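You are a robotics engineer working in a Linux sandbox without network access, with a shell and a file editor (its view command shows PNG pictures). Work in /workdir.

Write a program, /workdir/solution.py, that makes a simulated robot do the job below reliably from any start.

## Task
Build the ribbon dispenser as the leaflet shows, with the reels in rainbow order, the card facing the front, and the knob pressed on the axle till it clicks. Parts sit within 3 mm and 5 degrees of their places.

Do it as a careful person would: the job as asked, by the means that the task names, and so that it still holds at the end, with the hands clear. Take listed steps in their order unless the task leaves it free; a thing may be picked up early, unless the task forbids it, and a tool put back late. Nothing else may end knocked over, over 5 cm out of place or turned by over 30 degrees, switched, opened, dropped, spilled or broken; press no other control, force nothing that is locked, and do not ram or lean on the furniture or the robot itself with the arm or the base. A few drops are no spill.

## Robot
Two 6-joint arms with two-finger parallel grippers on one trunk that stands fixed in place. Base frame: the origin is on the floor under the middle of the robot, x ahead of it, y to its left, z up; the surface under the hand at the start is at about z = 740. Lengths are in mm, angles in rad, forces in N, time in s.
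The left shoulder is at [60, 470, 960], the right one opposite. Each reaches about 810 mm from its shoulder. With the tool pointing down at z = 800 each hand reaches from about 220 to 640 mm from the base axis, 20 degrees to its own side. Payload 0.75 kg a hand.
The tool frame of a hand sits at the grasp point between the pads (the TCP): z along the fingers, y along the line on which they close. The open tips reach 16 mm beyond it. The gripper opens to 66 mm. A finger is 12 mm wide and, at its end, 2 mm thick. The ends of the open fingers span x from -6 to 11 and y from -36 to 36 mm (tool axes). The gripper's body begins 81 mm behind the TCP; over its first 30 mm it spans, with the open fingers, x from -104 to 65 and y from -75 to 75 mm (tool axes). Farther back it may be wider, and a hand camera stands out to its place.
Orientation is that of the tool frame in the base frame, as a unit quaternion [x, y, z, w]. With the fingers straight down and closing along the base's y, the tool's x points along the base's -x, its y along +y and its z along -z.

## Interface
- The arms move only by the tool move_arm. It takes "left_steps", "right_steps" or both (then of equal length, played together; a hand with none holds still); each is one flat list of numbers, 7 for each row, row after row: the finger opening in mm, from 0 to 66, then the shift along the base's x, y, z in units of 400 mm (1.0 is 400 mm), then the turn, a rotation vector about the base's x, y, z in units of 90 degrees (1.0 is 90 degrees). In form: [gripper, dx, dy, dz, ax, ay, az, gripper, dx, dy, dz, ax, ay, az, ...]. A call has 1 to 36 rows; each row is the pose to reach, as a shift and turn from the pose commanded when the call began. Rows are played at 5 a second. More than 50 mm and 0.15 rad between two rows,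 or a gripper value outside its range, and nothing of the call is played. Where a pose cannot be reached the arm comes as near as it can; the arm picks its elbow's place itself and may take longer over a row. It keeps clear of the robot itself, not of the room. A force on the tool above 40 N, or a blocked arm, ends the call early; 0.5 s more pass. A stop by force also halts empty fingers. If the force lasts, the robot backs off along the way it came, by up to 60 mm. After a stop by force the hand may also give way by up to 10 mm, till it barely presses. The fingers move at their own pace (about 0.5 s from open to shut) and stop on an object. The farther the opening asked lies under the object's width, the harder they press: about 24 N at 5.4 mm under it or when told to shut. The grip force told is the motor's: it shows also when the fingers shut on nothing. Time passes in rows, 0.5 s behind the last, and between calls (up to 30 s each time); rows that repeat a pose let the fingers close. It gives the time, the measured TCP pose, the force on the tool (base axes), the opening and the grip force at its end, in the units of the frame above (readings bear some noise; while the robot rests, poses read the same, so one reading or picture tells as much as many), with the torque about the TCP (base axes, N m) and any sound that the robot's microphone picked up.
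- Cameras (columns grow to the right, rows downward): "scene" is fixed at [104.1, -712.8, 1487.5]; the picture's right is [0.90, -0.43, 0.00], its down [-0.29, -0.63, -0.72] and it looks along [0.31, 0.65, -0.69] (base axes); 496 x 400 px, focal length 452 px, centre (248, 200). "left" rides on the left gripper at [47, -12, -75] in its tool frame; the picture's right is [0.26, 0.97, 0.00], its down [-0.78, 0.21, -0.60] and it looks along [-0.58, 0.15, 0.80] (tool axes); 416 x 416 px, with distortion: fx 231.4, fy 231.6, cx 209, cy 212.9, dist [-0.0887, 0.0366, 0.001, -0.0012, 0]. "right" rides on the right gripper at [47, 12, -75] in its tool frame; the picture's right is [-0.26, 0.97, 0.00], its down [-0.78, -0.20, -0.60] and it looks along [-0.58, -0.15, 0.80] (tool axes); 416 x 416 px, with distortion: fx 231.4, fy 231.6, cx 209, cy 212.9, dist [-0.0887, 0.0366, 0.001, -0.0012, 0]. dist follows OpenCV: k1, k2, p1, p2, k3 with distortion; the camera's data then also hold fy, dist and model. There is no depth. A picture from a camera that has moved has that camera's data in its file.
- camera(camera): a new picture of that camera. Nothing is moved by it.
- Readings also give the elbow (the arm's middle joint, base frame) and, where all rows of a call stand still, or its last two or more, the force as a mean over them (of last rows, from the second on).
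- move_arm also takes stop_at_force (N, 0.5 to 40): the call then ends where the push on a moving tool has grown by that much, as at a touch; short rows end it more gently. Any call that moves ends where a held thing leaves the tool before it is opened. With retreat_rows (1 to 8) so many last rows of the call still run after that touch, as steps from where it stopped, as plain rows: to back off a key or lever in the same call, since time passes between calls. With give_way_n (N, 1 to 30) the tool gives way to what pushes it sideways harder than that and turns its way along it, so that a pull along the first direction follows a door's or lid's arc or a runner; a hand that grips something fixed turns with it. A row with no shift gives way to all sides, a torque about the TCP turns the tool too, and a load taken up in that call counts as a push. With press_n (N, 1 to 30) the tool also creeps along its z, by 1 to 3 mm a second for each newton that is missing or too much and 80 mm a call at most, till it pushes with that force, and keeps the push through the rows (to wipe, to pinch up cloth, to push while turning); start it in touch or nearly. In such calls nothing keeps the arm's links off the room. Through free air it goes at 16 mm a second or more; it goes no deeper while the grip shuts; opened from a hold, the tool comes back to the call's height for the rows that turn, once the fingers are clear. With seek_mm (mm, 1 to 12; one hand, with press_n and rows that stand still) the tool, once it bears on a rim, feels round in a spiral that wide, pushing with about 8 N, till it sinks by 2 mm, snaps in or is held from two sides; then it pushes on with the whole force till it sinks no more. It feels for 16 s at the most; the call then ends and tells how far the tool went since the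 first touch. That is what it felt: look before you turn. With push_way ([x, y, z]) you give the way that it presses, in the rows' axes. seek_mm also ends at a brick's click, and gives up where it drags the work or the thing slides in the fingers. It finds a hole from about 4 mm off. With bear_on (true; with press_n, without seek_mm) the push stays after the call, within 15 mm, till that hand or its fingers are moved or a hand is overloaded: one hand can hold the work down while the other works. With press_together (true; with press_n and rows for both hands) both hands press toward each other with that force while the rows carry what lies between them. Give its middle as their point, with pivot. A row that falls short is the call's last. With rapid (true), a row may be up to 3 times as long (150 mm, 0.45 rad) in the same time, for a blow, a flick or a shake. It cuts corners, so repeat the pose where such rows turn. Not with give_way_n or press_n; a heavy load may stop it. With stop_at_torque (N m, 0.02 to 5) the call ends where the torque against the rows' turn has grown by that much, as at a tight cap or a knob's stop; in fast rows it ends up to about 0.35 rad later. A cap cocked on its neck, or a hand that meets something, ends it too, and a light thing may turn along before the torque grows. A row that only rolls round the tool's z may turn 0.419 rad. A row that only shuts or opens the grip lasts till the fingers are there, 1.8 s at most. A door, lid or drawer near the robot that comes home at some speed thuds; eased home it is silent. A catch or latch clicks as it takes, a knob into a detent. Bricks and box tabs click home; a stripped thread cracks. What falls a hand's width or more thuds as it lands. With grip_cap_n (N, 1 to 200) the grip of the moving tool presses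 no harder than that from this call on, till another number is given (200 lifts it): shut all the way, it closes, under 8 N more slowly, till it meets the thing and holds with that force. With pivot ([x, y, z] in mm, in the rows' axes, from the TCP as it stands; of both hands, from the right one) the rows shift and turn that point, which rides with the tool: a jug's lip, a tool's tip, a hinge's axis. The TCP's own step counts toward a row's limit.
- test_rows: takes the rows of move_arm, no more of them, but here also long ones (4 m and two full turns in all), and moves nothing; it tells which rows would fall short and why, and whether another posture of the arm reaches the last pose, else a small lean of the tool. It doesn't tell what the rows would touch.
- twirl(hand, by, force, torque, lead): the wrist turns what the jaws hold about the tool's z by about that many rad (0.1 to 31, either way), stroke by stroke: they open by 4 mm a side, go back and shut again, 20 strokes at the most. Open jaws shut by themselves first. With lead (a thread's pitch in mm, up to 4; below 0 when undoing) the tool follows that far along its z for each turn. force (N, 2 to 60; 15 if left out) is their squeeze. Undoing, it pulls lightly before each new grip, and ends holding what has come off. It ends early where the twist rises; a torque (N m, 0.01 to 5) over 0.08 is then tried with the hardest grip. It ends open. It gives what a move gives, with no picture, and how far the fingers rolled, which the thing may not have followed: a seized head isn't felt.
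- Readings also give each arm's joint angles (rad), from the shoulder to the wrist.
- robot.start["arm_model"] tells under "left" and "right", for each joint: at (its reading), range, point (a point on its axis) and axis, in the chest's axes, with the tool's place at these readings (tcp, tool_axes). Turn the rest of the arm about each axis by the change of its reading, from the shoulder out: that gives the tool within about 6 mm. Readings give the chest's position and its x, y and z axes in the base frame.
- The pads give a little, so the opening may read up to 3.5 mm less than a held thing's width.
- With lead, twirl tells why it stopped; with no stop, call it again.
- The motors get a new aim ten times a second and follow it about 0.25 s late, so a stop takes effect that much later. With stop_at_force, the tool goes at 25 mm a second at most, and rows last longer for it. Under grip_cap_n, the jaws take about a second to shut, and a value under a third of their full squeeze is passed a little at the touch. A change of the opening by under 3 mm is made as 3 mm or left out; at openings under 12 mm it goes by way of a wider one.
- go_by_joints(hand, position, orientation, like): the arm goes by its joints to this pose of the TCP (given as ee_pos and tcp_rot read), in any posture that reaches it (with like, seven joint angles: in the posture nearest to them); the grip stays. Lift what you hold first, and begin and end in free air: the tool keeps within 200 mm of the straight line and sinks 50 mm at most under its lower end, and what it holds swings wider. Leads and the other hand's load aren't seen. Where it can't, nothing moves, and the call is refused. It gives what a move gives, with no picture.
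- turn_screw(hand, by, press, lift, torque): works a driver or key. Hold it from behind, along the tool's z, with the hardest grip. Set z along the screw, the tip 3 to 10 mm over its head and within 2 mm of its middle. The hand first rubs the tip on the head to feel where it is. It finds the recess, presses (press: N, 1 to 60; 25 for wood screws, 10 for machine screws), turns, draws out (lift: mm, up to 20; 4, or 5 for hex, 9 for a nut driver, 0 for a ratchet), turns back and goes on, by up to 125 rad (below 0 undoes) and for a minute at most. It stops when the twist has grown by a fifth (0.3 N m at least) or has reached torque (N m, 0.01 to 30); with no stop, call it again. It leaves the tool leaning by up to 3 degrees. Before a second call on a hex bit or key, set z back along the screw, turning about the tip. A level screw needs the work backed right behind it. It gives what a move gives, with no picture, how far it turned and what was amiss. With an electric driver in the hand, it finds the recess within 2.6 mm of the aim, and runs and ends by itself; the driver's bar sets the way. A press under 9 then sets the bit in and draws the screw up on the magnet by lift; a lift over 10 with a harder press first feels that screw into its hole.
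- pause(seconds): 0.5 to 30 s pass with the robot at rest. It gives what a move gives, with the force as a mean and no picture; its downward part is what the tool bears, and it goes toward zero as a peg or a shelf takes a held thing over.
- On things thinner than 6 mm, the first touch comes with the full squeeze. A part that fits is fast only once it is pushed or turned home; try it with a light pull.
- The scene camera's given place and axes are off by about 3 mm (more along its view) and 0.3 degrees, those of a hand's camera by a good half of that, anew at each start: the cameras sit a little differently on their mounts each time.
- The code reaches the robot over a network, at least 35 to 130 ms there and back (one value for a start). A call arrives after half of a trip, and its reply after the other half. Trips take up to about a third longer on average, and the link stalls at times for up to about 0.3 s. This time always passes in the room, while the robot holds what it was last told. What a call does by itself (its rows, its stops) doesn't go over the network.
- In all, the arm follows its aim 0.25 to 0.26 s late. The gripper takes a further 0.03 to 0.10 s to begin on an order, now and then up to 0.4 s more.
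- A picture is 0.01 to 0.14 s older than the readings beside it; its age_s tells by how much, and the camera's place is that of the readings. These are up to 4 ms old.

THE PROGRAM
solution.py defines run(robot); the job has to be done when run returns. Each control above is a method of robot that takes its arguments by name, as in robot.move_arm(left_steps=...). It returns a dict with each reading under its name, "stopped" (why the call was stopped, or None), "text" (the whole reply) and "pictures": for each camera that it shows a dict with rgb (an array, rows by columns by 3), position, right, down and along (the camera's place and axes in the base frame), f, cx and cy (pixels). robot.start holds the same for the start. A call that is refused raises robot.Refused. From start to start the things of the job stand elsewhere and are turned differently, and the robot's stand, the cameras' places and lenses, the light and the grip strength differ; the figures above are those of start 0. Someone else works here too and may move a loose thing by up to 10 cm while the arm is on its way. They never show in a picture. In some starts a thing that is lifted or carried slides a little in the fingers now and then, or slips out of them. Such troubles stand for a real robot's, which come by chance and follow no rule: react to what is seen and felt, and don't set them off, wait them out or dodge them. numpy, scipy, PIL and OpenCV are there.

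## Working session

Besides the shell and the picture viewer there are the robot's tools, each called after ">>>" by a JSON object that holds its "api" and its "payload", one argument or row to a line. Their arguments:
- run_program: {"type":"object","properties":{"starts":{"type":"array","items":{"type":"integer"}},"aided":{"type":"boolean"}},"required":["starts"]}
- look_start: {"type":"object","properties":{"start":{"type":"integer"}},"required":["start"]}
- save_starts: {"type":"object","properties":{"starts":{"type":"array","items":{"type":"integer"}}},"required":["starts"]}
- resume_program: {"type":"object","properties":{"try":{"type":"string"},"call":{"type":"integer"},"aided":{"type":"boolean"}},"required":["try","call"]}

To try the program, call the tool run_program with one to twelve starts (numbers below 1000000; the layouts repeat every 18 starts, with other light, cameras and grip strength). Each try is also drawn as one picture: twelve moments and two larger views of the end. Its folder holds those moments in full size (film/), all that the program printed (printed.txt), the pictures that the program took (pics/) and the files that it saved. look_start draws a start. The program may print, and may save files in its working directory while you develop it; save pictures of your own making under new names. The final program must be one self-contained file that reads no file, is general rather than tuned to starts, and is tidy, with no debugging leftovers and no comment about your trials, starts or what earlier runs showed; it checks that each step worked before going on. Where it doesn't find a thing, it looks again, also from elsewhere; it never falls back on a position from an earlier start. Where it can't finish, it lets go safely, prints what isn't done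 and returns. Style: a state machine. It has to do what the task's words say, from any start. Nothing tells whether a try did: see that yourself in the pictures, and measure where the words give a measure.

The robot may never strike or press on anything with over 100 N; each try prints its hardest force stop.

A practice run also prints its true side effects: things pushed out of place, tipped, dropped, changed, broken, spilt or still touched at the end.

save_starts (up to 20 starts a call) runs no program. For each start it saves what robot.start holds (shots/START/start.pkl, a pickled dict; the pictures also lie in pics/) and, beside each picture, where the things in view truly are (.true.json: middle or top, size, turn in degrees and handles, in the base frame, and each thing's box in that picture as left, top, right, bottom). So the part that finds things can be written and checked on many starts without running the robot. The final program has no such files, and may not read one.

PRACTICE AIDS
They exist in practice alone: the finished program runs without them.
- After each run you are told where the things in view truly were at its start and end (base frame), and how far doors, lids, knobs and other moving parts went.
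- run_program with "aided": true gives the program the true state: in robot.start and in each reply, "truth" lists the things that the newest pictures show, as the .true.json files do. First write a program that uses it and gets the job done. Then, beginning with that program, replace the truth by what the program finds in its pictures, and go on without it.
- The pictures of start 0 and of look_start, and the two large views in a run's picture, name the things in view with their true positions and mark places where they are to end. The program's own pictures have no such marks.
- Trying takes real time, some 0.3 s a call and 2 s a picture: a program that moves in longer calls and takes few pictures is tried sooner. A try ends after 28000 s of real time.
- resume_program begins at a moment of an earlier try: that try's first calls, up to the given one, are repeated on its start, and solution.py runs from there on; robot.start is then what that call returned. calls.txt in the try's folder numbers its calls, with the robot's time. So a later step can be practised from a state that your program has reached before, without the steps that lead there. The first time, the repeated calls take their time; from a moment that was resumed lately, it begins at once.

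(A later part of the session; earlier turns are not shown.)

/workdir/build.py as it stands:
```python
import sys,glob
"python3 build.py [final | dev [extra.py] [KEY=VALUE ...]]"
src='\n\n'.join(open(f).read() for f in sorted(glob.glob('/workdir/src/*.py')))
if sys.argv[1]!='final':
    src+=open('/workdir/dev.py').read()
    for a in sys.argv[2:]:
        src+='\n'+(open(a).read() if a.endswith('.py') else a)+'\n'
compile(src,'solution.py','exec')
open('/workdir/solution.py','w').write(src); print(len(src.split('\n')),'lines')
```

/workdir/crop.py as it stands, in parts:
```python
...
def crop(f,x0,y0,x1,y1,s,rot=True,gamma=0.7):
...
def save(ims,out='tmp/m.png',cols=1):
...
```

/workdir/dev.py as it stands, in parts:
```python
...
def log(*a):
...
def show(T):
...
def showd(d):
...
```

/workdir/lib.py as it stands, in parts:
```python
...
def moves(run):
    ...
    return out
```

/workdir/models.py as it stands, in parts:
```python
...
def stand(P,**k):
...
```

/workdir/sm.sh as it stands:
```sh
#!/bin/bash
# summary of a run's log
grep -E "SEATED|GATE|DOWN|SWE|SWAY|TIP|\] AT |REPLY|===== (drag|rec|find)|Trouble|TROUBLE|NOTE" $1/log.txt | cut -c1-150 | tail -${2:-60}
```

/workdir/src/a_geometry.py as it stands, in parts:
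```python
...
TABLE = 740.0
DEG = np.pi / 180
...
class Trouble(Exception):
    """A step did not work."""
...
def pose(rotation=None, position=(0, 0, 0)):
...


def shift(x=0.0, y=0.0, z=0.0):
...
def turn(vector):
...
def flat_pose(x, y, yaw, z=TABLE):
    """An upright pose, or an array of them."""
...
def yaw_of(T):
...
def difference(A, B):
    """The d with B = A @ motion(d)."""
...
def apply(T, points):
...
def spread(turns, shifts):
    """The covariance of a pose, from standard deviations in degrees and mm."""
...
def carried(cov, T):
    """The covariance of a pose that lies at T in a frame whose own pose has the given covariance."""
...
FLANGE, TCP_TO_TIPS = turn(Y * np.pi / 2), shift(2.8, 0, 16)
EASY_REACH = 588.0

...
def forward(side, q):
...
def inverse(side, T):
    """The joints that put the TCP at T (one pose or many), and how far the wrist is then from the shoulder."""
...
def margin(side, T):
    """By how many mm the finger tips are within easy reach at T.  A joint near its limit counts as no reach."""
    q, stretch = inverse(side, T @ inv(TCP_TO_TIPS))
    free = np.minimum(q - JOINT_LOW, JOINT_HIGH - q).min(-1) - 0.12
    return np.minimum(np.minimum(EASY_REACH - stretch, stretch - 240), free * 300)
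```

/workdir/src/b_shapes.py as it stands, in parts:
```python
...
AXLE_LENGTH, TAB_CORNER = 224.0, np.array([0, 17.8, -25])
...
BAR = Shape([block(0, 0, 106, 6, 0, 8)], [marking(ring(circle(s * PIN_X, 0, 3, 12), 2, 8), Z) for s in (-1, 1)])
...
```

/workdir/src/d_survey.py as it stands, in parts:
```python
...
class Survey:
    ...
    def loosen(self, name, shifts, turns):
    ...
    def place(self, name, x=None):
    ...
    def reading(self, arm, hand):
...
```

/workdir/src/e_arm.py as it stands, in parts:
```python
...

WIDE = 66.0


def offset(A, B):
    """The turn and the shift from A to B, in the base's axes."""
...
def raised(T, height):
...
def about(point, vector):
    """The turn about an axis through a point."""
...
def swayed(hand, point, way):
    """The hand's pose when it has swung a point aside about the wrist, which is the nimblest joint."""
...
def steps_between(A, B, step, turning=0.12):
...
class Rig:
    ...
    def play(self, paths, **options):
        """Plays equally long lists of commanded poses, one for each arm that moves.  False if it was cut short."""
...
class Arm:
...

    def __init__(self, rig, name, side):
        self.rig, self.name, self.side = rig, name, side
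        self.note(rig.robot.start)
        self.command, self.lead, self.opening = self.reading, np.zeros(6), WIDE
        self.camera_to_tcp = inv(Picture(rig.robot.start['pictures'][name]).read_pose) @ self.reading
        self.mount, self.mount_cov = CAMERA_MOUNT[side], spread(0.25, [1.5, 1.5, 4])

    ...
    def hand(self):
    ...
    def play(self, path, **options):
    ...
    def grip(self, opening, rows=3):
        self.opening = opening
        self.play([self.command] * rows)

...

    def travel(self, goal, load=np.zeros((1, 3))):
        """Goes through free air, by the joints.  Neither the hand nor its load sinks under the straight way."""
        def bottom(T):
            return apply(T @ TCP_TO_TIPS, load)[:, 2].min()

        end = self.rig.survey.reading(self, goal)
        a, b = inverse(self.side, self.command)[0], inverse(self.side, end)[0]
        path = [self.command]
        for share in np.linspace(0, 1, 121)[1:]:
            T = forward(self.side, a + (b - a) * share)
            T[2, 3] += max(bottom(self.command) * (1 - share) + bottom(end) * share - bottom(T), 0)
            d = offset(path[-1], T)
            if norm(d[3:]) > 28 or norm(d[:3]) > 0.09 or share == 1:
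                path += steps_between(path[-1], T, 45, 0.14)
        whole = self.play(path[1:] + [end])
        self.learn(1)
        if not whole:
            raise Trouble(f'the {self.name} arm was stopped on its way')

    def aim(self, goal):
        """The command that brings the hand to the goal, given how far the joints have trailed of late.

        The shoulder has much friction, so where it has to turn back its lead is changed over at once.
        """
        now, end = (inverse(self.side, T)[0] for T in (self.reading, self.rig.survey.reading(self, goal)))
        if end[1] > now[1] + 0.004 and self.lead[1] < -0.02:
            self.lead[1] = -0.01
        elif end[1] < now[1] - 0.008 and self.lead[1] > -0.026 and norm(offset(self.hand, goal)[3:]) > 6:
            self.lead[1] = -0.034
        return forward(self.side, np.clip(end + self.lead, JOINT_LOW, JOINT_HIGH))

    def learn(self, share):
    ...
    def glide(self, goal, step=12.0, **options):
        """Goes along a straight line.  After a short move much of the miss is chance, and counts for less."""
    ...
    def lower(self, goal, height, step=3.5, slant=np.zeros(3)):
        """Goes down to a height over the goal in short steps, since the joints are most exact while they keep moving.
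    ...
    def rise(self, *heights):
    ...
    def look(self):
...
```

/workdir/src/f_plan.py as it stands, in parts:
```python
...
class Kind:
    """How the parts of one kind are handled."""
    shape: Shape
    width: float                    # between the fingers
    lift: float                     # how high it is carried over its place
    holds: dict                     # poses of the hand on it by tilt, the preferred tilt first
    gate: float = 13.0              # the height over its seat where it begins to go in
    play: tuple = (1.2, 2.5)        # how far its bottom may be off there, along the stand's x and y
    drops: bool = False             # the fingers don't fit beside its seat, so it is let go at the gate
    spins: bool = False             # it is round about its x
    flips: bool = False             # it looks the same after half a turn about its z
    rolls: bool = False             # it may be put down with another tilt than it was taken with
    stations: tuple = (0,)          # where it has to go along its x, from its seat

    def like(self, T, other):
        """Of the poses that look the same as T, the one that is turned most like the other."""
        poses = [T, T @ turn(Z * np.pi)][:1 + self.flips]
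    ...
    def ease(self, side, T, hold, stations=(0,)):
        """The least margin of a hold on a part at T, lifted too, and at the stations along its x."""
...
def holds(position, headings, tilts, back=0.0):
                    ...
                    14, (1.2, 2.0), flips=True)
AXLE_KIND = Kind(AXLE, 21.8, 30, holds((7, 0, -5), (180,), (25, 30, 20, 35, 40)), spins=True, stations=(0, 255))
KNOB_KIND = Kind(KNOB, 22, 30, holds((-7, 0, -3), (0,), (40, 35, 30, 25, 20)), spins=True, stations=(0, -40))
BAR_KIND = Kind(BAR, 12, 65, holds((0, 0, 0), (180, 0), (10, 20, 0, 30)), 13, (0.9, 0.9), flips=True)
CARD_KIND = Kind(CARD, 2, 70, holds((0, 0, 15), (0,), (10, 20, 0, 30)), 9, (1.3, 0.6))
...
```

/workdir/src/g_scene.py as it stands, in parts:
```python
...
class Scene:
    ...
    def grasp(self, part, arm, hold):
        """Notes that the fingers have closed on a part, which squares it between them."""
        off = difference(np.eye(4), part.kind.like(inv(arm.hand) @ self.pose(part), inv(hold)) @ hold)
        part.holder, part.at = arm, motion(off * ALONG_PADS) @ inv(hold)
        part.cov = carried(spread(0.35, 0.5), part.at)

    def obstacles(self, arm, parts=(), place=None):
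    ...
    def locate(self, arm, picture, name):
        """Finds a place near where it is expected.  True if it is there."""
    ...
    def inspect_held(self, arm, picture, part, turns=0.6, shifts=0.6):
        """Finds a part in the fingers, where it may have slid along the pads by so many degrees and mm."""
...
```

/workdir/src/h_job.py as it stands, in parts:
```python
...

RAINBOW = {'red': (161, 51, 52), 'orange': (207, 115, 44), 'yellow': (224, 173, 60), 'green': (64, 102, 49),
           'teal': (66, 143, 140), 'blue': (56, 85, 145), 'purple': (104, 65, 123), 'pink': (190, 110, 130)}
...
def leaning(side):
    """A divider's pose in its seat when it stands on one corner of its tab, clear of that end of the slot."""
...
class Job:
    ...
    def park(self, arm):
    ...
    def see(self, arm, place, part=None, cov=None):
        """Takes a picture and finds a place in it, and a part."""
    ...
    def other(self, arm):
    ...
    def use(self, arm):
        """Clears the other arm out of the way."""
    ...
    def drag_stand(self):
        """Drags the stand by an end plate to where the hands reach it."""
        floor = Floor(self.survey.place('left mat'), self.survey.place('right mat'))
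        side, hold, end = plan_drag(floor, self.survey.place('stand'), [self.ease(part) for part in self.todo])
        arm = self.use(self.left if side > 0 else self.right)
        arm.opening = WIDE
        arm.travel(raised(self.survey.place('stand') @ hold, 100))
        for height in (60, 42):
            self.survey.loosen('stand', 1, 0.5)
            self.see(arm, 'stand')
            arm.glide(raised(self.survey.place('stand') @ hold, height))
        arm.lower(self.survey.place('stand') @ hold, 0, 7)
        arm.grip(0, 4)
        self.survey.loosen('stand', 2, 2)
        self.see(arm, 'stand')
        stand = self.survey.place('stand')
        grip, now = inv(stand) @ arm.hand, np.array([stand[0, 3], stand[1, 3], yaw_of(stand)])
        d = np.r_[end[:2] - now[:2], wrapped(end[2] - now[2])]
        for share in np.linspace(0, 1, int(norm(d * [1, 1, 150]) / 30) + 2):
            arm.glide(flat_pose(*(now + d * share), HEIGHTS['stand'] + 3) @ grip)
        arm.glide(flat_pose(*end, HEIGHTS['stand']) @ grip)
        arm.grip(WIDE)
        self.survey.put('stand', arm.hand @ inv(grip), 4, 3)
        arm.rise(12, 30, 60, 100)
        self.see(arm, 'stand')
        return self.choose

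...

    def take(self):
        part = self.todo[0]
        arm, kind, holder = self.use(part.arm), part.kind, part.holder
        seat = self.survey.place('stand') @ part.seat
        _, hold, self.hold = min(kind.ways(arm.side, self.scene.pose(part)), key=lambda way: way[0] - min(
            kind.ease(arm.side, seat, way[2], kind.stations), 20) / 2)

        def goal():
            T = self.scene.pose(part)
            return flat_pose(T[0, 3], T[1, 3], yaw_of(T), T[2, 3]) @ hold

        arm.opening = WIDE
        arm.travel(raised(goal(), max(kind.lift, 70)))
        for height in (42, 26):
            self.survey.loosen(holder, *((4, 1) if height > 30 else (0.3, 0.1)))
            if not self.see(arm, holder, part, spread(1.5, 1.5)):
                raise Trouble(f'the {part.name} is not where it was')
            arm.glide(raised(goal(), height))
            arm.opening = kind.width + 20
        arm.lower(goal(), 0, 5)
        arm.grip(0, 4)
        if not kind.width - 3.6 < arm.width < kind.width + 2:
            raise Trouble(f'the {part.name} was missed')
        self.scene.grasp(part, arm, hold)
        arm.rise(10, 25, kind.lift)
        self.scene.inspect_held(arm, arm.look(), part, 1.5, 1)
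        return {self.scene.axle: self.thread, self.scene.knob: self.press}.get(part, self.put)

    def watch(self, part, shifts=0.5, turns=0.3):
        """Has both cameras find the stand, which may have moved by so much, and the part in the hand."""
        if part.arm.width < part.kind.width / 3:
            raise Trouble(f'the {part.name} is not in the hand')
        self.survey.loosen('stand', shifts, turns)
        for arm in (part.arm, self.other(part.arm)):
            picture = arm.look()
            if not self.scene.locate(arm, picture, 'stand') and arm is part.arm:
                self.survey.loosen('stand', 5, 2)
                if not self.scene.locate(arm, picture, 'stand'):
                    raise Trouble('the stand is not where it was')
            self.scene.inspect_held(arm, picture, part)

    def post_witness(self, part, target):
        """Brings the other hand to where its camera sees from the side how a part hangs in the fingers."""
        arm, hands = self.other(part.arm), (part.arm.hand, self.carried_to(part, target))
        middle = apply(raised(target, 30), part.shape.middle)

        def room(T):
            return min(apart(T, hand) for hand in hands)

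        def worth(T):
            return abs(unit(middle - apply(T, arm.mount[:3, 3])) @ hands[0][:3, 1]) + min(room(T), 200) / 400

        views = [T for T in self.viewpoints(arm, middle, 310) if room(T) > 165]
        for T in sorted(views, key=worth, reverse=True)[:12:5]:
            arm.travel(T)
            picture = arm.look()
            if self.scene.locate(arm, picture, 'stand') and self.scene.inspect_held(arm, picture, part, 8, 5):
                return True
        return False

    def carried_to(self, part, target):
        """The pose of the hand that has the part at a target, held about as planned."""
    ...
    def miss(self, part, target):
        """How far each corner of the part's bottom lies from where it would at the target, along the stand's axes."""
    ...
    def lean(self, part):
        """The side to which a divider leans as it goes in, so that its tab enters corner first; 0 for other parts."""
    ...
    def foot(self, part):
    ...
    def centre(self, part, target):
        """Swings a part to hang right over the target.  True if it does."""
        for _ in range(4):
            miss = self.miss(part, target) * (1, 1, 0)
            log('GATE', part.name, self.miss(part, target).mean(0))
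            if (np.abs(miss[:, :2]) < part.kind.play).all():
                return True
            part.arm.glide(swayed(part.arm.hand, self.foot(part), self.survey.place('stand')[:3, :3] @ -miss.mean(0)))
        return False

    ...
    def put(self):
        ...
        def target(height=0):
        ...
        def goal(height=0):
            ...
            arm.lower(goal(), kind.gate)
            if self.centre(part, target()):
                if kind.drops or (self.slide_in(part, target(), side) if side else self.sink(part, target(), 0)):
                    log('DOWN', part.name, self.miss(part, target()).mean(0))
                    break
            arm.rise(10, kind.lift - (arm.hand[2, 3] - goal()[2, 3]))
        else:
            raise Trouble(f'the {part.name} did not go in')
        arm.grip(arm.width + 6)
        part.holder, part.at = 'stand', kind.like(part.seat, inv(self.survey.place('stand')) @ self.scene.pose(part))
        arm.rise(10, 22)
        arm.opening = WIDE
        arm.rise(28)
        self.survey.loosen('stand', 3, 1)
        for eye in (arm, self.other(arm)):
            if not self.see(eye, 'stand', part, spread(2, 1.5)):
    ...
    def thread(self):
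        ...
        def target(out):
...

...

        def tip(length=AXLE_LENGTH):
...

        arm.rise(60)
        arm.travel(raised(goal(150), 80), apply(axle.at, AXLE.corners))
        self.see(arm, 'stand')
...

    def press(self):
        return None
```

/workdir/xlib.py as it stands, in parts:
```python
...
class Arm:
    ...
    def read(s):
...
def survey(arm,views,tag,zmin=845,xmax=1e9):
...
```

View /workdir/tmp/m.png

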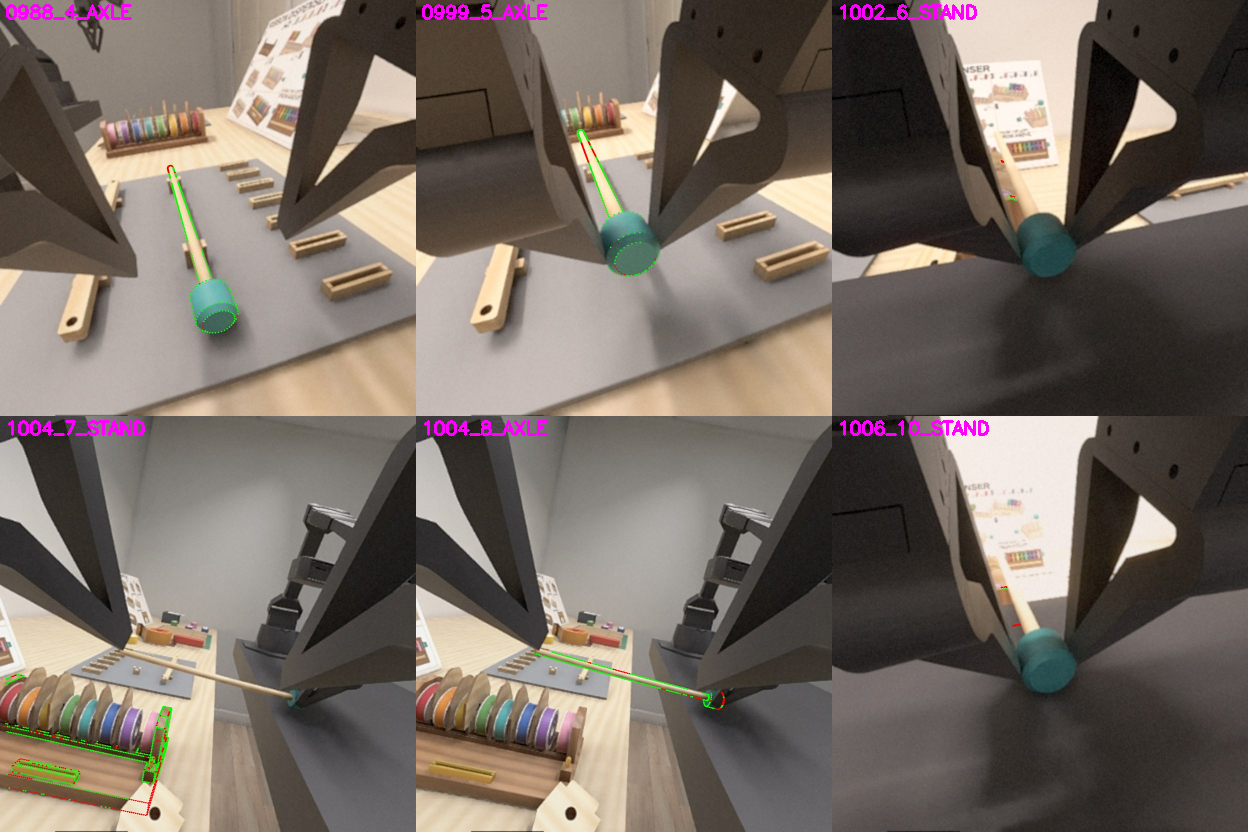

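```bash
cd /workdir; cat > t31.py <<'E'
from lib import *
np.set_printoptions(precision=2)
def jac(side,q):
    T=forward(side,q); return np.array([offset(T,forward(side,q+1e-5*e))/1e-5 for e in np.eye(6)]).T
for run in ('runs/019_start18','runs/020_start18'):
  for arm in ('left','right'):
    L=[];Tq=[];Q=[]
    for c,n,side,cmd,r0,r1,r,k in moves(run):
        if n!=arm or r['stopped']: continue
        q=inverse(side,r1)[0]; J=jac(side,q)
        w=np.r_[np.array(r[n+'_ft_torque']),np.array(r[n+'_wrist_force'])/1000]
        L.append(inverse(side,cmd)[0]-q); Tq.append(J.T@w); Q.append(q)
    L=np.array(L);Tq=np.array(Tq); ok=np.abs(L).max(1)<0.08; L=L[ok];Tq=Tq[ok]
    if len(L)<60: continue
    print(run,arm,len(L))
    for j in range(6):
        A=np.c_[L[:,j],np.ones(len(L))]; x=np.linalg.lstsq(A,Tq[:,j],rcond=None)[0]
        print(' j',j,'k %.1f c %.2f res %.2f'%(-x[0],x[1],np.std(A@x-Tq[:,j])),'lead pct',np.percentile(L[:,j]*1e3,[5,25,50,75,95]))
E
python3 t31.py; grep -h "would meet" runs/021_start18/log.txt | cut -c1-400
```

```text
runs/019_start18 left 343
 j 0 k 72.3 c -0.04 res 0.47 lead pct [-4.36 -1.91 -0.16  1.12  3.83]
 j 1 k 74.1 c -1.67 res 1.22 lead pct [-51.5  -23.78  -7.51  -4.23  -0.3 ]
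 j 2 k 168.8 c -0.73 res 1.48 lead pct [-14.88  -6.55  -1.65   2.05   8.72]
 j 3 k 5.3 c -0.03 res 0.18 lead pct [-7.32 -3.35 -0.57  1.3   5.46]
 j 4 k 11.8 c -0.00 res 1.14 lead pct [-13.26  -8.21  -3.98  -0.07   5.94]
 j 5 k 5.3 c -0.00 res 0.05 lead pct [-9.29 -3.85 -0.44  2.52  6.21]
runs/019_start18 right 161
 j 0 k 52.7 c -0.17 res 0.60 lead pct [-4.34 -2.4  -0.97  0.57  2.42]
 j 1 k 95.3 c -2.69 res 1.50 lead pct [-50.61 -12.99  -8.04  -4.41  -1.44]
 j 2 k 132.2 c -1.30 res 1.64 lead pct [-16.44  -7.71  -1.95   2.2   10.38]
 j 3 k 8.8 c 0.15 res 0.24 lead pct [-8.64  0.19  4.23  6.76 11.59]
 j 4 k 0.7 c -0.18 res 1.13 lead pct [-13.6   -7.74  -2.94   0.79   5.92]
 j 5 k 0.3 c 0.00 res 0.03 lead pct [-12.63  -7.28  -3.71   0.3    5.74]
runs/020_start18 right 397
 j 0 k 39.4 c -0.05 res 0.46 lead pct [-4.73 -2.95 -1.48  0.08  1.85]
 j 1 k 104.4 c -2.33 res 0.95 lead pct [-47.41  -9.81  -6.1   -4.07  -0.83]
 j 2 k 134.5 c -1.70 res 1.36 lead pct [-21.12 -10.56  -6.44  -2.7    3.05]
 j 3 k 7.6 c 0.10 res 0.23 lead pct [-6.18 -0.41  2.6   5.84 10.09]
 j 4 k 6.9 c -0.07 res 0.81 lead pct [-9.71 -3.22  1.18  4.97 11.02]
 j 5 k -0.2 c 0.00 res 0.03 lead pct [-11.87  -6.77  -3.31   0.97   5.27]
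[1005] REPLY move_arm  | right hand out of reach, approached as far as the arm can: row 3 (row 3: the arm would meet the robot's body; short by 9.0 mm and 0.0 rad)
```

```bash
cd /workdir; python3 - <<'E'
p='src/e_arm.py'; s=open(p).read()
a=s.index('    def travel(self'); b=s.index('    def aim(self')
s=s[:a]+'''    def travel(self, goal):
        """Goes through free air, by the joints.  Between the way's ends, hand and load keep high over the table."""
        def outline(T):
            return apply(T @ TCP_TO_TIPS, np.r_[self.load, [Y * WIDE / 2, -Y * WIDE / 2]])

        end = self.rig.survey.reading(self, goal)
        a, b = inverse(self.side, self.command)[0], inverse(self.side, end)[0]
        path, ends = [self.command], [outline(self.command), outline(end)]
        for share in np.linspace(0, 1, 121)[1:]:
            T = forward(self.side, a + (b - a) * share)
            points = outline(T)
            floor = min(FREE_AIR, *(P[:, 2].min() + 1.5 * norm((points - P)[:, :2], axis=1).max() for P in ends))
            T[2, 3] += max(floor - points[:, 2].min(), 0)
            d = offset(path[-1], T)
            if norm(d[3:]) > 28 or norm(d[:3]) > 0.09 or share == 1:
                path += steps_between(path[-1], T, 45, 0.14)
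        whole = self.play(path[1:] + [end])
        self.learn(1)
        if not whole:
            raise Trouble(f'the {self.name} arm was stopped on its way')

'''+s[b:]
s=s.replace("WIDE = 66.0\n","WIDE, FREE_AIR, NO_LOAD = 66.0, 880.0, np.zeros((0, 3))\n")
s=s.replace("self.command, self.lead, self.opening = self.reading, np.zeros(6), WIDE","self.command, self.lead, self.opening, self.load = self.reading, np.zeros(6), WIDE, NO_LOAD")
s=s.replace('''        self.opening = opening
        self.play([self.command] * rows)''','''        self.opening, self.load = opening, NO_LOAD
        self.play([self.command] * rows)''')
s=s.replace('''    def __init__(self, rig, name, side):''','''    load = NO_LOAD  # DEVTMP

    def __init__(self, rig, name, side):''')
open(p,'w').write(s)
p='src/g_scene.py'; s=open(p).read()
s=s.replace('''        part.cov = carried(spread(0.35, 0.5), part.at)
''','''        part.cov, arm.load = carried(spread(0.35, 0.5), part.at), apply(part.at, part.shape.corners)
''')
open(p,'w').write(s)
p='src/a_geometry.py'; s=open(p).read()
s=s.replace("EASY_REACH = 588.0","EASY_REACH, CLEAR_OF_TRUNK = 588.0, 180.0")
s=s.replace("    return np.minimum(np.minimum(EASY_REACH - stretch, stretch - 240), free * 300)","    return np.min([EASY_REACH - stretch, stretch - 240, free * 300, T[..., 0, 3] - CLEAR_OF_TRUNK], 0)")
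open(p,'w').write(s)
p='src/h_job.py'; s=open(p).read()
a=s.index("        arm.rise(60)\n        arm.travel(raised(goal(150)"); b=s.index('    def press(self')
s=s[:a]+'''        arm.travel(raised(goal(255), 60))
        log('AT', show(axle.at))
        self.post_witness(axle, target(200))
        log('AT', show(axle.at))
        self.watch(axle)
        arm.lower(goal(255), 0, 12)
        for out in (247, 240, 234, 229):
            arm.glide(goal(out))
            self.watch(axle)
            log('TIP', tip(), tip(0))
        for k, out in enumerate(np.arange(224, -1, -8)):
            arm.glide(goal(out))
            if k % 3 == 2:
                self.survey.loosen('stand', 3, 1)
                self.see(self.left, 'stand')
            log('TIP', out, tip(), tip(0), 'stand', show(self.survey.place('stand')))
        return None

'''+s[b:]
a=s.index("        self.survey.loosen('stand', shifts, turns)\n        for arm in (part.arm"); b=s.index('    def post_witness')
s=s[:a]+'''        self.survey.loosen('stand', shifts, turns)
        pictures = {arm: arm.look() for arm in (part.arm, self.other(part.arm))}
        if not any([self.scene.locate(arm, picture, 'stand') for arm, picture in pictures.items()]):
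            self.survey.loosen('stand', 5, 2)
            if not any([self.scene.locate(arm, picture, 'stand') for arm, picture in pictures.items()]):
                raise Trouble('the stand is not where it was')
        for arm, picture in pictures.items():
            self.scene.inspect_held(arm, picture, part)

'''+s[b:]
open(p,'w').write(s)
E
python3 build.py dev "RESUME='/workdir/runs/020_start18/ck/982.pkl'"
```

```text
1550 lines
```

>>> {"api": "resume_program", "payload": {
  "try": "020_start18",
  "call": 982
}}

```text
start 18: the program ran to its end; ended at 1219 s after 106 calls; force stops 0; side effects: rb axle is still touched; picture: runs/022_start18/film.png
truly, at the start (base frame, mm): ribbon stand middle [409.0, -47.0, 776.0], turned 149.0 degrees; ribbon reel middle [515.0, 331.0, 772.0], turned 179.0 degrees; ribbon reel middle [419.0, 272.0, 772.0], turned 179.0 degrees; ribbon reel middle [514.0, 211.0, 772.0], turned 179.0 degrees; ribbon reel middle [420.0, 392.0, 772.0], turned 179.0 degrees; ribbon reel middle [419.0, 212.0, 772.0], turned 179.0 degrees; ribbon reel middle [514.0, 271.0, 772.0], turned 179.0 degrees; ribbon reel middle [420.0, 332.0, 772.0], turned 179.0 degrees; ribbon reel middle [515.0, 391.0, 772.0], turned 179.0 degrees; plywood divider middle [525.0, -212.0, 782.0], turned 2.0 degrees; plywood divider middle [526.0, -250.0, 782.0], turned 2.0 degrees; plywood divider middle [528.0, -288.0, 782.0], turned 2.0 degrees; plywood divider middle [529.0, -326.0, 782.0], turned 2.0 degrees; plywood divider middle [530.0, -364.0, 782.0], turned 2.0 degrees; plywood divider middle [532.0, -402.0, 782.0], turned 2.0 degrees; axle rod middle [438.0, -329.0, 763.0], turned -178.0 degrees
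truly, at the end (base frame, mm): ribbon stand middle [507.0, 200.0, 776.0], turned -102.0 degrees; ribbon reel middle [546.0, 280.0, 780.0], turned -12.0 degrees; ribbon reel middle [539.0, 256.0, 780.0], turned -12.0 degrees; ribbon reel middle [534.0, 232.0, 781.0], turned -11.0 degrees; ribbon reel middle [531.0, 207.0, 780.0], turned -11.0 degrees; ribbon reel middle [524.0, 184.0, 781.0], turned -12.0 degrees; ribbon reel middle [521.0, 158.0, 780.0], turned 169.0 degrees; ribbon reel middle [514.0, 135.0, 781.0], turned -12.0 degrees; ribbon reel middle [508.0, 109.0, 780.0], turned -12.0 degrees; plywood divider middle [547.0, 268.0, 793.0], turned 168.0 degrees; plywood divider middle [538.0, 244.0, 790.0], turned 168.0 degrees; plywood divider middle [526.0, 217.0, 800.0], turned 172.0 degrees; plywood divider middle [527.0, 195.0, 790.0], turned 168.0 degrees; plywood divider middle [523.0, 174.0, 791.0], turned 168.0 degrees; plywood divider middle [522.0, 147.0, 793.0], turned 168.0 degrees; plywood divider middle [289.0, 87.0, 741.0], turned -31.0 degrees
calls 1088 sim 1219 s, real 80 s
```

```bash
cd /workdir; grep -E "TIP|\] AT|=====|REPLY" runs/022_start18/log.txt | cut -c1-130 | head -18; ls runs/022_start18/film runs/020_start18/film | tr '\n' ' '; python3 - <<'E'
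from PIL import Image
import glob
fs=sorted(glob.glob('/workdir/runs/021_start18/film/*.png'))[8:11]+sorted(glob.glob('/workdir/runs/020_start18/film/*.png'))[9:12]
ims=[Image.open(f).convert('RGB') for f in fs]; print(ims[0].size)
W,H=ims[0].size
o=Image.new('RGB',(1260,640))
for k,im in enumerate(ims): o.paste(im.crop((int(W*.35),int(H*.36),int(W*.75),int(H*.74))).resize((420,320),Image.LANCZOS),(k%3*420,k//3*320))
o.save('/workdir/tmp/m.png')
E
```

```text
[982] ===== choose axle t=0 real 0
[982] ===== drag_stand axle t=0 real 0
[1013] ===== choose axle t=1151 real 23
[1013] ===== take axle t=1151 real 23
[1028] ===== thread axle t=1168 real 30
[1029] AT [-5.8 -0.  -1.6] r[175.8  -0.8 -38.3]
[1031] AT [-9.5 -0.   0.5] r[175.7  -0.8 -38.7]
[1041] TIP [22.9  2.9 -0.2] [246.9   2.4  -0.4]
[1044] TIP [16.  -1.9 -2. ] [240.   -2.4  -1. ]
[1047] TIP [ 9.8  1.2 -2. ] [233.8  -0.4  -1.5]
[1050] TIP [ 4.7  3.7 -2. ] [228.7   2.    0.1]
[1051] TIP 224 [ 1.   0.6 -1.4] [225.    0.1  -1.1] stand [451.8   8.6 741.5] r[  -0.   -0. -109.]
[1052] TIP 216 [-7.7 -0.7  0.2] [216.3  -0.1   0.4] stand [451.8   8.6 741.5] r[  -0.   -0. -109.]
[1054] TIP 208 [-17.1  -1.1  -0.6] [206.9  -1.3  -0.2] stand [452.3   8.3 741.5] r[  -0.    -0.  -108.9]
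[1055] TIP 200 [-23.1  -0.9  -2.4] [200.9   0.2  -0.4] stand [452.3   8.3 741.5] r[  -0.    -0.  -108.9]
[1056] TIP 192 [-30.8  -0.6  -2.1] [193.2  -0.7  -0.4] stand [452.3   8.3 741.5] r[  -0.    -0.  -108.9]
[1058] TIP 184 [-39.8  -0.8  -1.1] [184.2  -0.7  -0.3] stand [452.4   8.5 741.5] r[  -0.    -0.  -108.9]
[1059] TIP 176 [-46.9  -0.1  -1.7] [177.1  -1.   -0.9] stand [452.4   8.5 741.5] r[  -0.    -0.  -108.9]
runs/020_start18/film: 00_0s.png 01_40s.png 02_94s.png 03_132s.png 04_185s.png 05_257s.png 06_400s.png 07_550s.png 08_678s.png 09_792s.png 10_979s.png 11_1110s.png  runs/022_start18/film: 00_1109s.png 01_1109s.png 02_1109s.png 03_1168s.png 04_1168s.png 05_1168s.png 06_1168s.png 07_1168s.png 08_1168s.png 09_1219s.png 10_1219s.png 11_1219s.png (640, 400)
```

View /workdir/tmp/m.png

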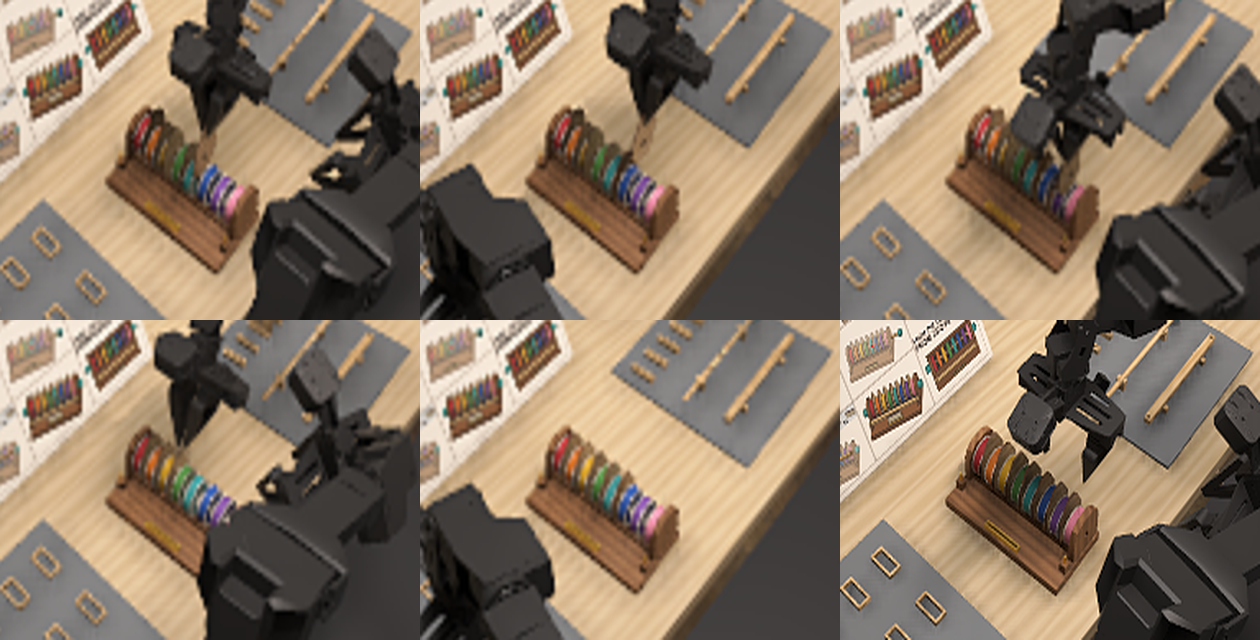

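```bash
cd /workdir; python3 - <<'E'
p='src/h_job.py'; s=open(p).read()
a=s.index("        arm.grip(arm.width + 6)\n")
s=s[:a]+'''        return self.let_go

    def let_go(self):
        """Opens the fingers a little, draws the hand out upwards, and looks at the part in its seat."""
        part = self.todo[0]
        arm, kind = part.arm, part.kind
        arm.grip(arm.width + kind.slack)
        part.holder, part.at = 'stand', kind.like(part.seat, inv(self.survey.place('stand')) @ self.scene.pose(part))
        arm.rise(10, max(22, OVER_STAND - arm.hand[2, 3]))
        arm.opening = WIDE
        arm.rise(28)
        self.survey.loosen('stand', 3, 1)
        for eye in (arm, self.other(arm)):
            if not self.see(eye, 'stand', part, spread(2, 1.5)):
                log('NOTE not seen in its seat', eye.name)
        log('SEATED', part.name, showd(difference(kind.like(part.seat, part.at), part.at)))
        arm.rise(30)
        self.todo.pop(0)
        return self.choose

    def thread(self):
        """Feeds the axle through the stand.  Where its tip catches, the stand slides; then it is aimed anew."""
        axle, arm = self.scene.axle, self.right

        def seat():
            return self.survey.place('stand') @ axle.seat

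        def goal(out, aside=(0, 0)):
            slope = np.cross(-X, np.r_[0, aside]) / max(AXLE_LENGTH - out, 60)
            return self.carried_to(axle, seat() @ turn(slope) @ shift(out))

        def tip():
            return apply(inv(seat()) @ self.scene.pose(axle), -X * AXLE_LENGTH)

        def out():
            return tip()[0] + AXLE_LENGTH

        arm.travel(raised(goal(255), 60))
        self.post_witness(axle, seat() @ shift(190))
        self.watch(axle)
        arm.lower(goal(255), 0, 12)
        arm.glide(goal(245))
        self.watch(axle)
        asides = [(0, 0), (0, -2), (2, -1), (-2, -1), (0, 2), (3, 0), (-3, 0), (0, -3)]
        catches = 0
        while out() > 1.2:
            aside = asides[catches % len(asides)]
            if out() > AXLE_LENGTH:
                for gap in (9, 7, 6, 5, 4.5, 4, 3.5, 3):
                    arm.glide(goal(AXLE_LENGTH + gap))
                    log('TIP', tip())
                    if gap < 7 and norm(tip()[1:]) < 1.6:
                        break
            wanted = max(out() - 20, -3)
            for station in np.linspace(out(), wanted, 4)[1:]:
                arm.glide(goal(station, aside))
            self.watch(axle, 6, 1.5)
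            log('TIP', wanted, out(), tip(), 'stand', show(self.survey.place('stand')))
            if out() > wanted + 6:
                catches += 1
                if catches == 16:
                    raise Trouble('the axle does not go through')
                arm.glide(goal(out() + 12, asides[catches % len(asides)]))
                self.watch(axle, 6, 1.5)
        return self.let_go

    def press(self):
        """Holds the axle by its head, and presses the knob on its tip till it clicks."""
        knob, axle, left, right = self.scene.knob, self.scene.axle, self.left, self.right

        def target(out):
            return self.survey.place('stand') @ knob.seat @ shift(-out)

        def goal(out):
            return self.carried_to(knob, target(out))

        left.travel(raised(goal(40), 40))
        self.post_witness(knob, target(20))
        self.watch(knob)
        left.lower(goal(40), 0, 10)
        left.glide(goal(30))
        self.watch(knob)
        hold = max((holds[0] for holds in AXLE_KIND.holds.values()),
                   key=lambda hold: min(AXLE_KIND.ease(-1, self.survey.place('stand') @ axle.seat, hold), 20))
        self.park(right)
        self.reach_for(axle, hold)
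        right.grip(0, 4)
        self.watch(knob, 2, 1)
        for out in (24, 20, 18, 17, 16.5, 16):
            left.glide(goal(out))
            log('TIP', self.miss(knob, target(out)).mean(0))
            if out < 20 and norm(self.miss(knob, target(out)).mean(0)[1:]) < 1.3:
                break
        for out in (12, 8, 4):
            left.glide(goal(out))
            log('TIP', self.miss(knob, target(0)).mean(0), 'right', apply(inv(self.survey.place('stand')), right.hand[:3, 3]))
        return self.squeeze

    def squeeze(self):
        knob, left, right = self.scene.knob, self.left, self.right
        for force in (12, 20, 30):
            self.rig.play({left: [left.command] * 15, right: [right.command] * 15}, press_n=force, press_together=True)
            log('TIP', force, self.miss(knob, self.survey.place('stand') @ knob.seat).mean(0), 'right', apply(inv(self.survey.place('stand')), right.hand[:3, 3]), self.rig.reply['left_wrist_force'], self.rig.reply['right_wrist_force'])
            if 'click' in self.rig.reply['text']:
                break
        return None
'''
a=s.index("        def goal():\n            T = self.scene.pose(part)"); b=s.index("        arm.grip(0, 4)\n        if not kind.width")
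s=s[:a]+"        self.reach_for(part, hold)\n"+s[b:]
s=s.replace('''    def take(self):
        part = self.todo[0]
        arm, kind, holder = self.use(part.arm), part.kind, part.holder
''','''    def reach_for(self, part, hold):
        """Brings the open fingers down round a part."""
        arm, kind = part.arm, part.kind

        def goal():
            T = self.scene.pose(part)
            T = kind.like(T, flat_pose(0, 0, yaw_of(T)))
            return flat_pose(T[0, 3], T[1, 3], yaw_of(T), T[2, 3]) @ hold

        arm.opening = WIDE
        arm.travel(raised(goal(), max(kind.lift, 70)))
        for height in (42, 26):
            self.survey.loosen(part.holder, *((4, 1) if height > 30 else (0.3, 0.1)))
            if not self.see(arm, part.holder, part, spread(1.5, 1.5)):
                raise Trouble(f'the {part.name} is not where it was')
            arm.glide(raised(goal(), height))
            arm.opening = kind.width + 20
        arm.lower(goal(), 0, 5)

    def take(self):
        part = self.todo[0]
        arm, kind = self.use(part.arm), part.kind
''')
s=s.replace("            T = kind.like(T, flat_pose(0, 0, yaw_of(T)))\n","")
s=s.replace('''            part.arm.glide(swayed(part.arm.hand, self.foot(part), self.survey.place('stand')[:3, :3] @ -miss.mean(0)))
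''','''            foot, skew = self.foot(part), offset(part.arm.hand, self.carried_to(part, target))[2]
            part.arm.glide(swayed(about(foot, Z * skew) @ part.arm.hand, foot, self.survey.place('stand')[:3, :3] @ -miss.mean(0)))
''')
s=s.replace("RAINBOW = {","OVER_STAND = TABLE + 92\nRAINBOW = {")
open(p,'w').write(s)
p='src/f_plan.py'; s=open(p).read()
s=s.replace("    drops: bool = False ","    slack: float = 6.0              # how far the fingers open to let it go\n    drops: bool = False ")
s=s.replace("spins=True, stations=(0, 255))","slack=14, spins=True, stations=(0, 255))").replace("spins=True, stations=(0, -40))","slack=14, spins=True, stations=(0, -40))")
s=s.replace("BAR_KIND = Kind(BAR, 12, 65, holds((0, 0, 0), (180, 0), (10, 20, 0, 30)), 13, (0.9, 0.9), flips=True)","BAR_KIND = Kind(BAR, 12, 65, holds((0, 0, 1.5), (180, 0), (10, 20, 0, 30)), 15, (0.9, 1.1), 5, flips=True)")
open(p,'w').write(s)
E
python3 build.py dev "STOP=lambda j,s: s=='squeeze'"
```

```text
1619 lines
```

>>> {"api": "run_program", "payload": {
  "starts": [18]
}}

```text
start 18: the program ran to its end; ended at 1169 s after 1023 calls; force stops 0; side effects: rb divider5 is still touched; picture: runs/023_start18/film.png
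truly, at the start (base frame, mm): ribbon stand middle [409.0, -47.0, 776.0], turned 149.0 degrees; ribbon reel middle [515.0, 331.0, 772.0], turned 179.0 degrees; ribbon reel middle [419.0, 272.0, 772.0], turned 179.0 degrees; ribbon reel middle [514.0, 211.0, 772.0], turned 179.0 degrees; ribbon reel middle [420.0, 392.0, 772.0], turned 179.0 degrees; ribbon reel middle [419.0, 212.0, 772.0], turned 179.0 degrees; ribbon reel middle [514.0, 271.0, 772.0], turned 179.0 degrees; ribbon reel middle [420.0, 332.0, 772.0], turned 179.0 degrees; ribbon reel middle [515.0, 391.0, 772.0], turned 179.0 degrees; plywood divider middle [525.0, -212.0, 782.0], turned 2.0 degrees; plywood divider middle [526.0, -250.0, 782.0], turned 2.0 degrees; plywood divider middle [528.0, -288.0, 782.0], turned 2.0 degrees; plywood divider middle [529.0, -326.0, 782.0], turned 2.0 degrees; plywood divider middle [530.0, -364.0, 782.0], turned 2.0 degrees; plywood divider middle [532.0, -402.0, 782.0], turned 2.0 degrees; axle rod middle [438.0, -329.0, 763.0], turned -178.0 degrees
truly, at the end (base frame, mm): ribbon stand middle [409.0, 0.0, 776.0], turned -168.0 degrees; ribbon reel middle [499.0, -1.0, 781.0], turned -78.0 degrees; ribbon reel middle [475.0, -8.0, 781.0], turned -77.0 degrees; ribbon reel middle [451.0, -13.0, 781.0], turned -78.0 degrees; ribbon reel middle [426.0, -17.0, 781.0], turned -78.0 degrees; ribbon reel middle [402.0, -24.0, 781.0], turned -78.0 degrees; ribbon reel middle [377.0, -27.0, 781.0], turned -78.0 degrees; ribbon reel middle [352.0, -34.0, 781.0], turned -78.0 degrees; ribbon reel middle [327.0, -40.0, 781.0], turned -78.0 degrees; plywood divider middle [486.0, -10.0, 793.0], turned 103.0 degrees; plywood divider middle [462.0, -9.0, 790.0],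 turned 102.0 degrees; plywood divider middle [438.0, -15.0, 790.0], turned 102.0 degrees; plywood divider middle [414.0, -20.0, 790.0], turned 102.0 degrees; plywood divider middle [391.0, -25.0, 791.0], turned 102.0 degrees; plywood divider middle [365.0, -25.0, 873.0], turned 102.0 degrees; plywood divider middle [524.0, -441.0, 782.0], turned 2.0 degrees
tion.py", line 1609, in run
    job.run(state)
    ~~~~~~~^^^^^^^
  File "solution.py", line 1109, in run
    state = self.enter(state)
  File "solution.py", line 1598, in _e
    return _enter(self, state)
  File "solution.py", line 1112, in enter
    return state()
  File "solution.py", line 1395, in put
    raise Trouble(f'the {part.name} did not go in')
sol.Trouble: the divider 6 did not go in

calls 1023 sim 1169 s, real 527 s
```

```bash
cd /workdir; ./sm.sh runs/023_start18 200 | grep -E "divider|SWE|SWAY|NOTE" | cut -c1-70 | sed 's/divider/d/; s/  */ /g' | paste - - | head -60
```

```text
[478] GATE d 1 [ 0.5 0. 13.4]	[481] SWEEP 2 [-0.5 -1. 9.4]
[482] SWEPT [-1.8 -1.6 9.4]	[484] SWEEP 3 [-1.6 -2.1 9.4]
[485] SWEPT [-2.1 -2.4 9.2]	[508] GATE d 1 [-1.4 -0.9 16.8]
[509] GATE d 1 [-1.1 -0.8 16.4]	[513] SWEEP 2 [-1.7 -0.1 9.2]
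[514] SWEPT [-3.3 -2. 9.2]	[516] SWEEP 3 [-2.8 -2.1 9.2]
[517] SWEPT [-1.7 -1.7 9.1]	[538] GATE d 1 [ 1.9 0.4 13. ]
[539] GATE d 1 [-2.5 -1. 12.4]	[540] GATE d 1 [-0.9 -0.8 11.6]
[542] SWEEP 2 [-1.3 -1.3 9.5]	[543] SWEPT [-1.7 -1.3 9.5]
[545] SWEEP 3 [-1.7 -1.4 9.4]	[546] SWEPT [-2.3 -2.2 9.5]
[569] GATE d 1 [ 1.9 1.2 11.1]	[570] GATE d 1 [ 0.8 0.6 11. ]
[572] SWAY [ 0.7 -0. 6.1]	[574] DOWN d 1 [-0.5 2.2 1.1]
[580] NOTE not seen in its seat left	[580] SEATED d 1 [ 0.4 -0.9 -0.8] r[1.2 0.4 0.4]
[619] GATE d 2 [ 1.9 0.7 12.5]	[620] GATE d 2 [-0.5 0.2 9.8]
[622] SWEEP 2 [-0.7 0.1 9.4]	[623] SWEPT [-2.3 -1.2 9.8]
[625] SWEEP 3 [-2.1 -1.7 9.6]	[626] SWEPT [-2. -1.7 9.7]
[650] GATE d 2 [ 0.6 0.1 12.1]	[653] SWAY [ 0.8 -0.5 5.2]
[655] DOWN d 2 [1.1 3.1 0.4]	[660] NOTE not seen in its seat right
[661] SEATED d 2 [ 0.6 -0.1 0.6] r[ 0.1 0.5 -0.4]	[699] GATE d 3 [-0.5 0.9 11.2]
[701] SWEEP 2 [-2.7 -1.1 9.1]	[702] SWEPT [-2.8 -2.6 9.2]
[704] SWEEP 3 [-2.2 -2.6 9. ]	[705] SWEPT [-1.7 -2.6 9. ]
[727] GATE d 3 [-0.2 -0.2 15. ]	[730] SWAY [ 0.7 -0.1 3.7]
[732] DOWN d 3 [ 0.7 3.9 -0.2]	[738] SEATED d 3 [-0.4 -1.6 0.1] r[-2.2 0.1 -0.1]
[775] GATE d 4 [ 1.2 1.2 13.5]	[778] SWAY [-0.3 -0.1 4.9]
[780] DOWN d 4 [0.7 3.9 1. ]	[786] SEATED d 4 [ 0.1 -0.6 -0. ] r[-1.3 0.1 0.7]
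[825] GATE d 5 [-0.3 -1. 14.5]	[829] SWEEP 2 [-1.7 -1.4 9.2]
[830] SWEPT [-1.8 -1.9 9.3]	[832] SWEEP 3 [-1.6 -2.1 9.1]
[833] SWEPT [-1.9 -1. 9.1]	[855] GATE d 5 [ 0.8 1. 13.2]
[858] SWAY [1.4 1.3 2.3]	[860] DOWN d 5 [-0.6 -2. 1.3]
[865] NOTE not seen in its seat right	[866] SEATED d 5 [0.6 0.1 1. ] r[-0.1 0.7 0.4]
[905] GATE d 6 [-1.4 0.7 12.2]	[906] GATE d 6 [-0.7 -0.2 11.8]
[909] SWEEP 2 [-2.2 -1.1 9. ]	[910] SWEPT [-1.9 -1.8 9. ]
[912] SWEEP 3 [-1.7 -1.8 8.9]	[913] SWEPT [-1.7 -2. 8.9]
[935] GATE d 6 [ 1. -0. 12.5]	[938] SWAY [ 0.8 -1.5 5.9]
[961] GATE d 6 [ 1.8 1.3 12.4]	[962] GATE d 6 [ 2. 1.4 10.8]
[963] GATE d 6 [1.5 1. 9.9]	[964] GATE d 6 [1.2 0.5 9.5]
[985] GATE d 6 [-0.3 -0.1 14.4]	[989] SWAY [ 0.9 -1.4 5.8]
[1012] GATE d 6 [-0. 0.5 12.3]	[1015] SWEEP 2 [-2.4 -1.6 9. ]
[1016] SWEPT [-1.8 -1.9 9.2]	[1018] SWEEP 3 [-1.9 -2.3 9.1]
[1019] SWEPT [-1.8 -2.5 9. ]	sol.Trouble: the d 6 did not go in
```

```bash
cd /workdir; grep "=====" runs/023_start18/log.txt | grep -E "divider [16]"; cat > x3.py <<'E'
def probe(self):
    part=self.todo[0]; arm=part.arm; side=self.lean(part)
    def target(dx=0): return self.survey.place('stand') @ shift(dx) @ part.seat @ leaning(side)
    def goal(dx=0): return self.carried_to(part,target(dx))
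    arm.travel(raised(goal(),85)); self.see(arm,'stand'); self.post_witness(part,target())
    for dx in (0,1,2,3,-1,-2,0.5,1.5,2.5,-0.5,1,0):
        arm.glide(raised(goal(dx),40)); arm.lower(goal(dx),22,5.5); self.watch(part); arm.lower(goal(dx),14)
        out=[]
        for level in (12.5,11,9.5,8,6.5,5):
            arm.glide(raised(goal(dx),level)); m=self.miss(part,target()).mean(0)
            out.append('(%.1f %.1f %.0f)'%(m[0],m[2],self.rig.reply['right_wrist_force'][2]))
            if m[2]>level+3: break
        at=part.at; self.watch(part); m=self.miss(part,target()).mean(0)
        print(dx,*out,'seen',m,'tilt',np.round(difference(at,part.at)[:3]/DEG,1))
        arm.rise(10,30)
Job.probe=probe
E
python3 build.py dev x3.py "RESUME='/workdir/runs/023_start18/ck/$(grep '===== put divider 1' runs/023_start18/log.txt | sed 's/\[//; s/\].*//').pkl'" "FIRST='probe'"
```

```text
[440] ===== choose divider 1 t=541 real 213
[440] ===== take divider 1 t=541 real 213
[458] ===== put divider 1 t=564 real 221
[574] ===== let_go divider 1 t=680 real 283
[867] ===== choose divider 6 t=1009 real 443
[867] ===== take divider 6 t=1009 real 443
[885] ===== put divider 6 t=1033 real 450
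1639 lines
```

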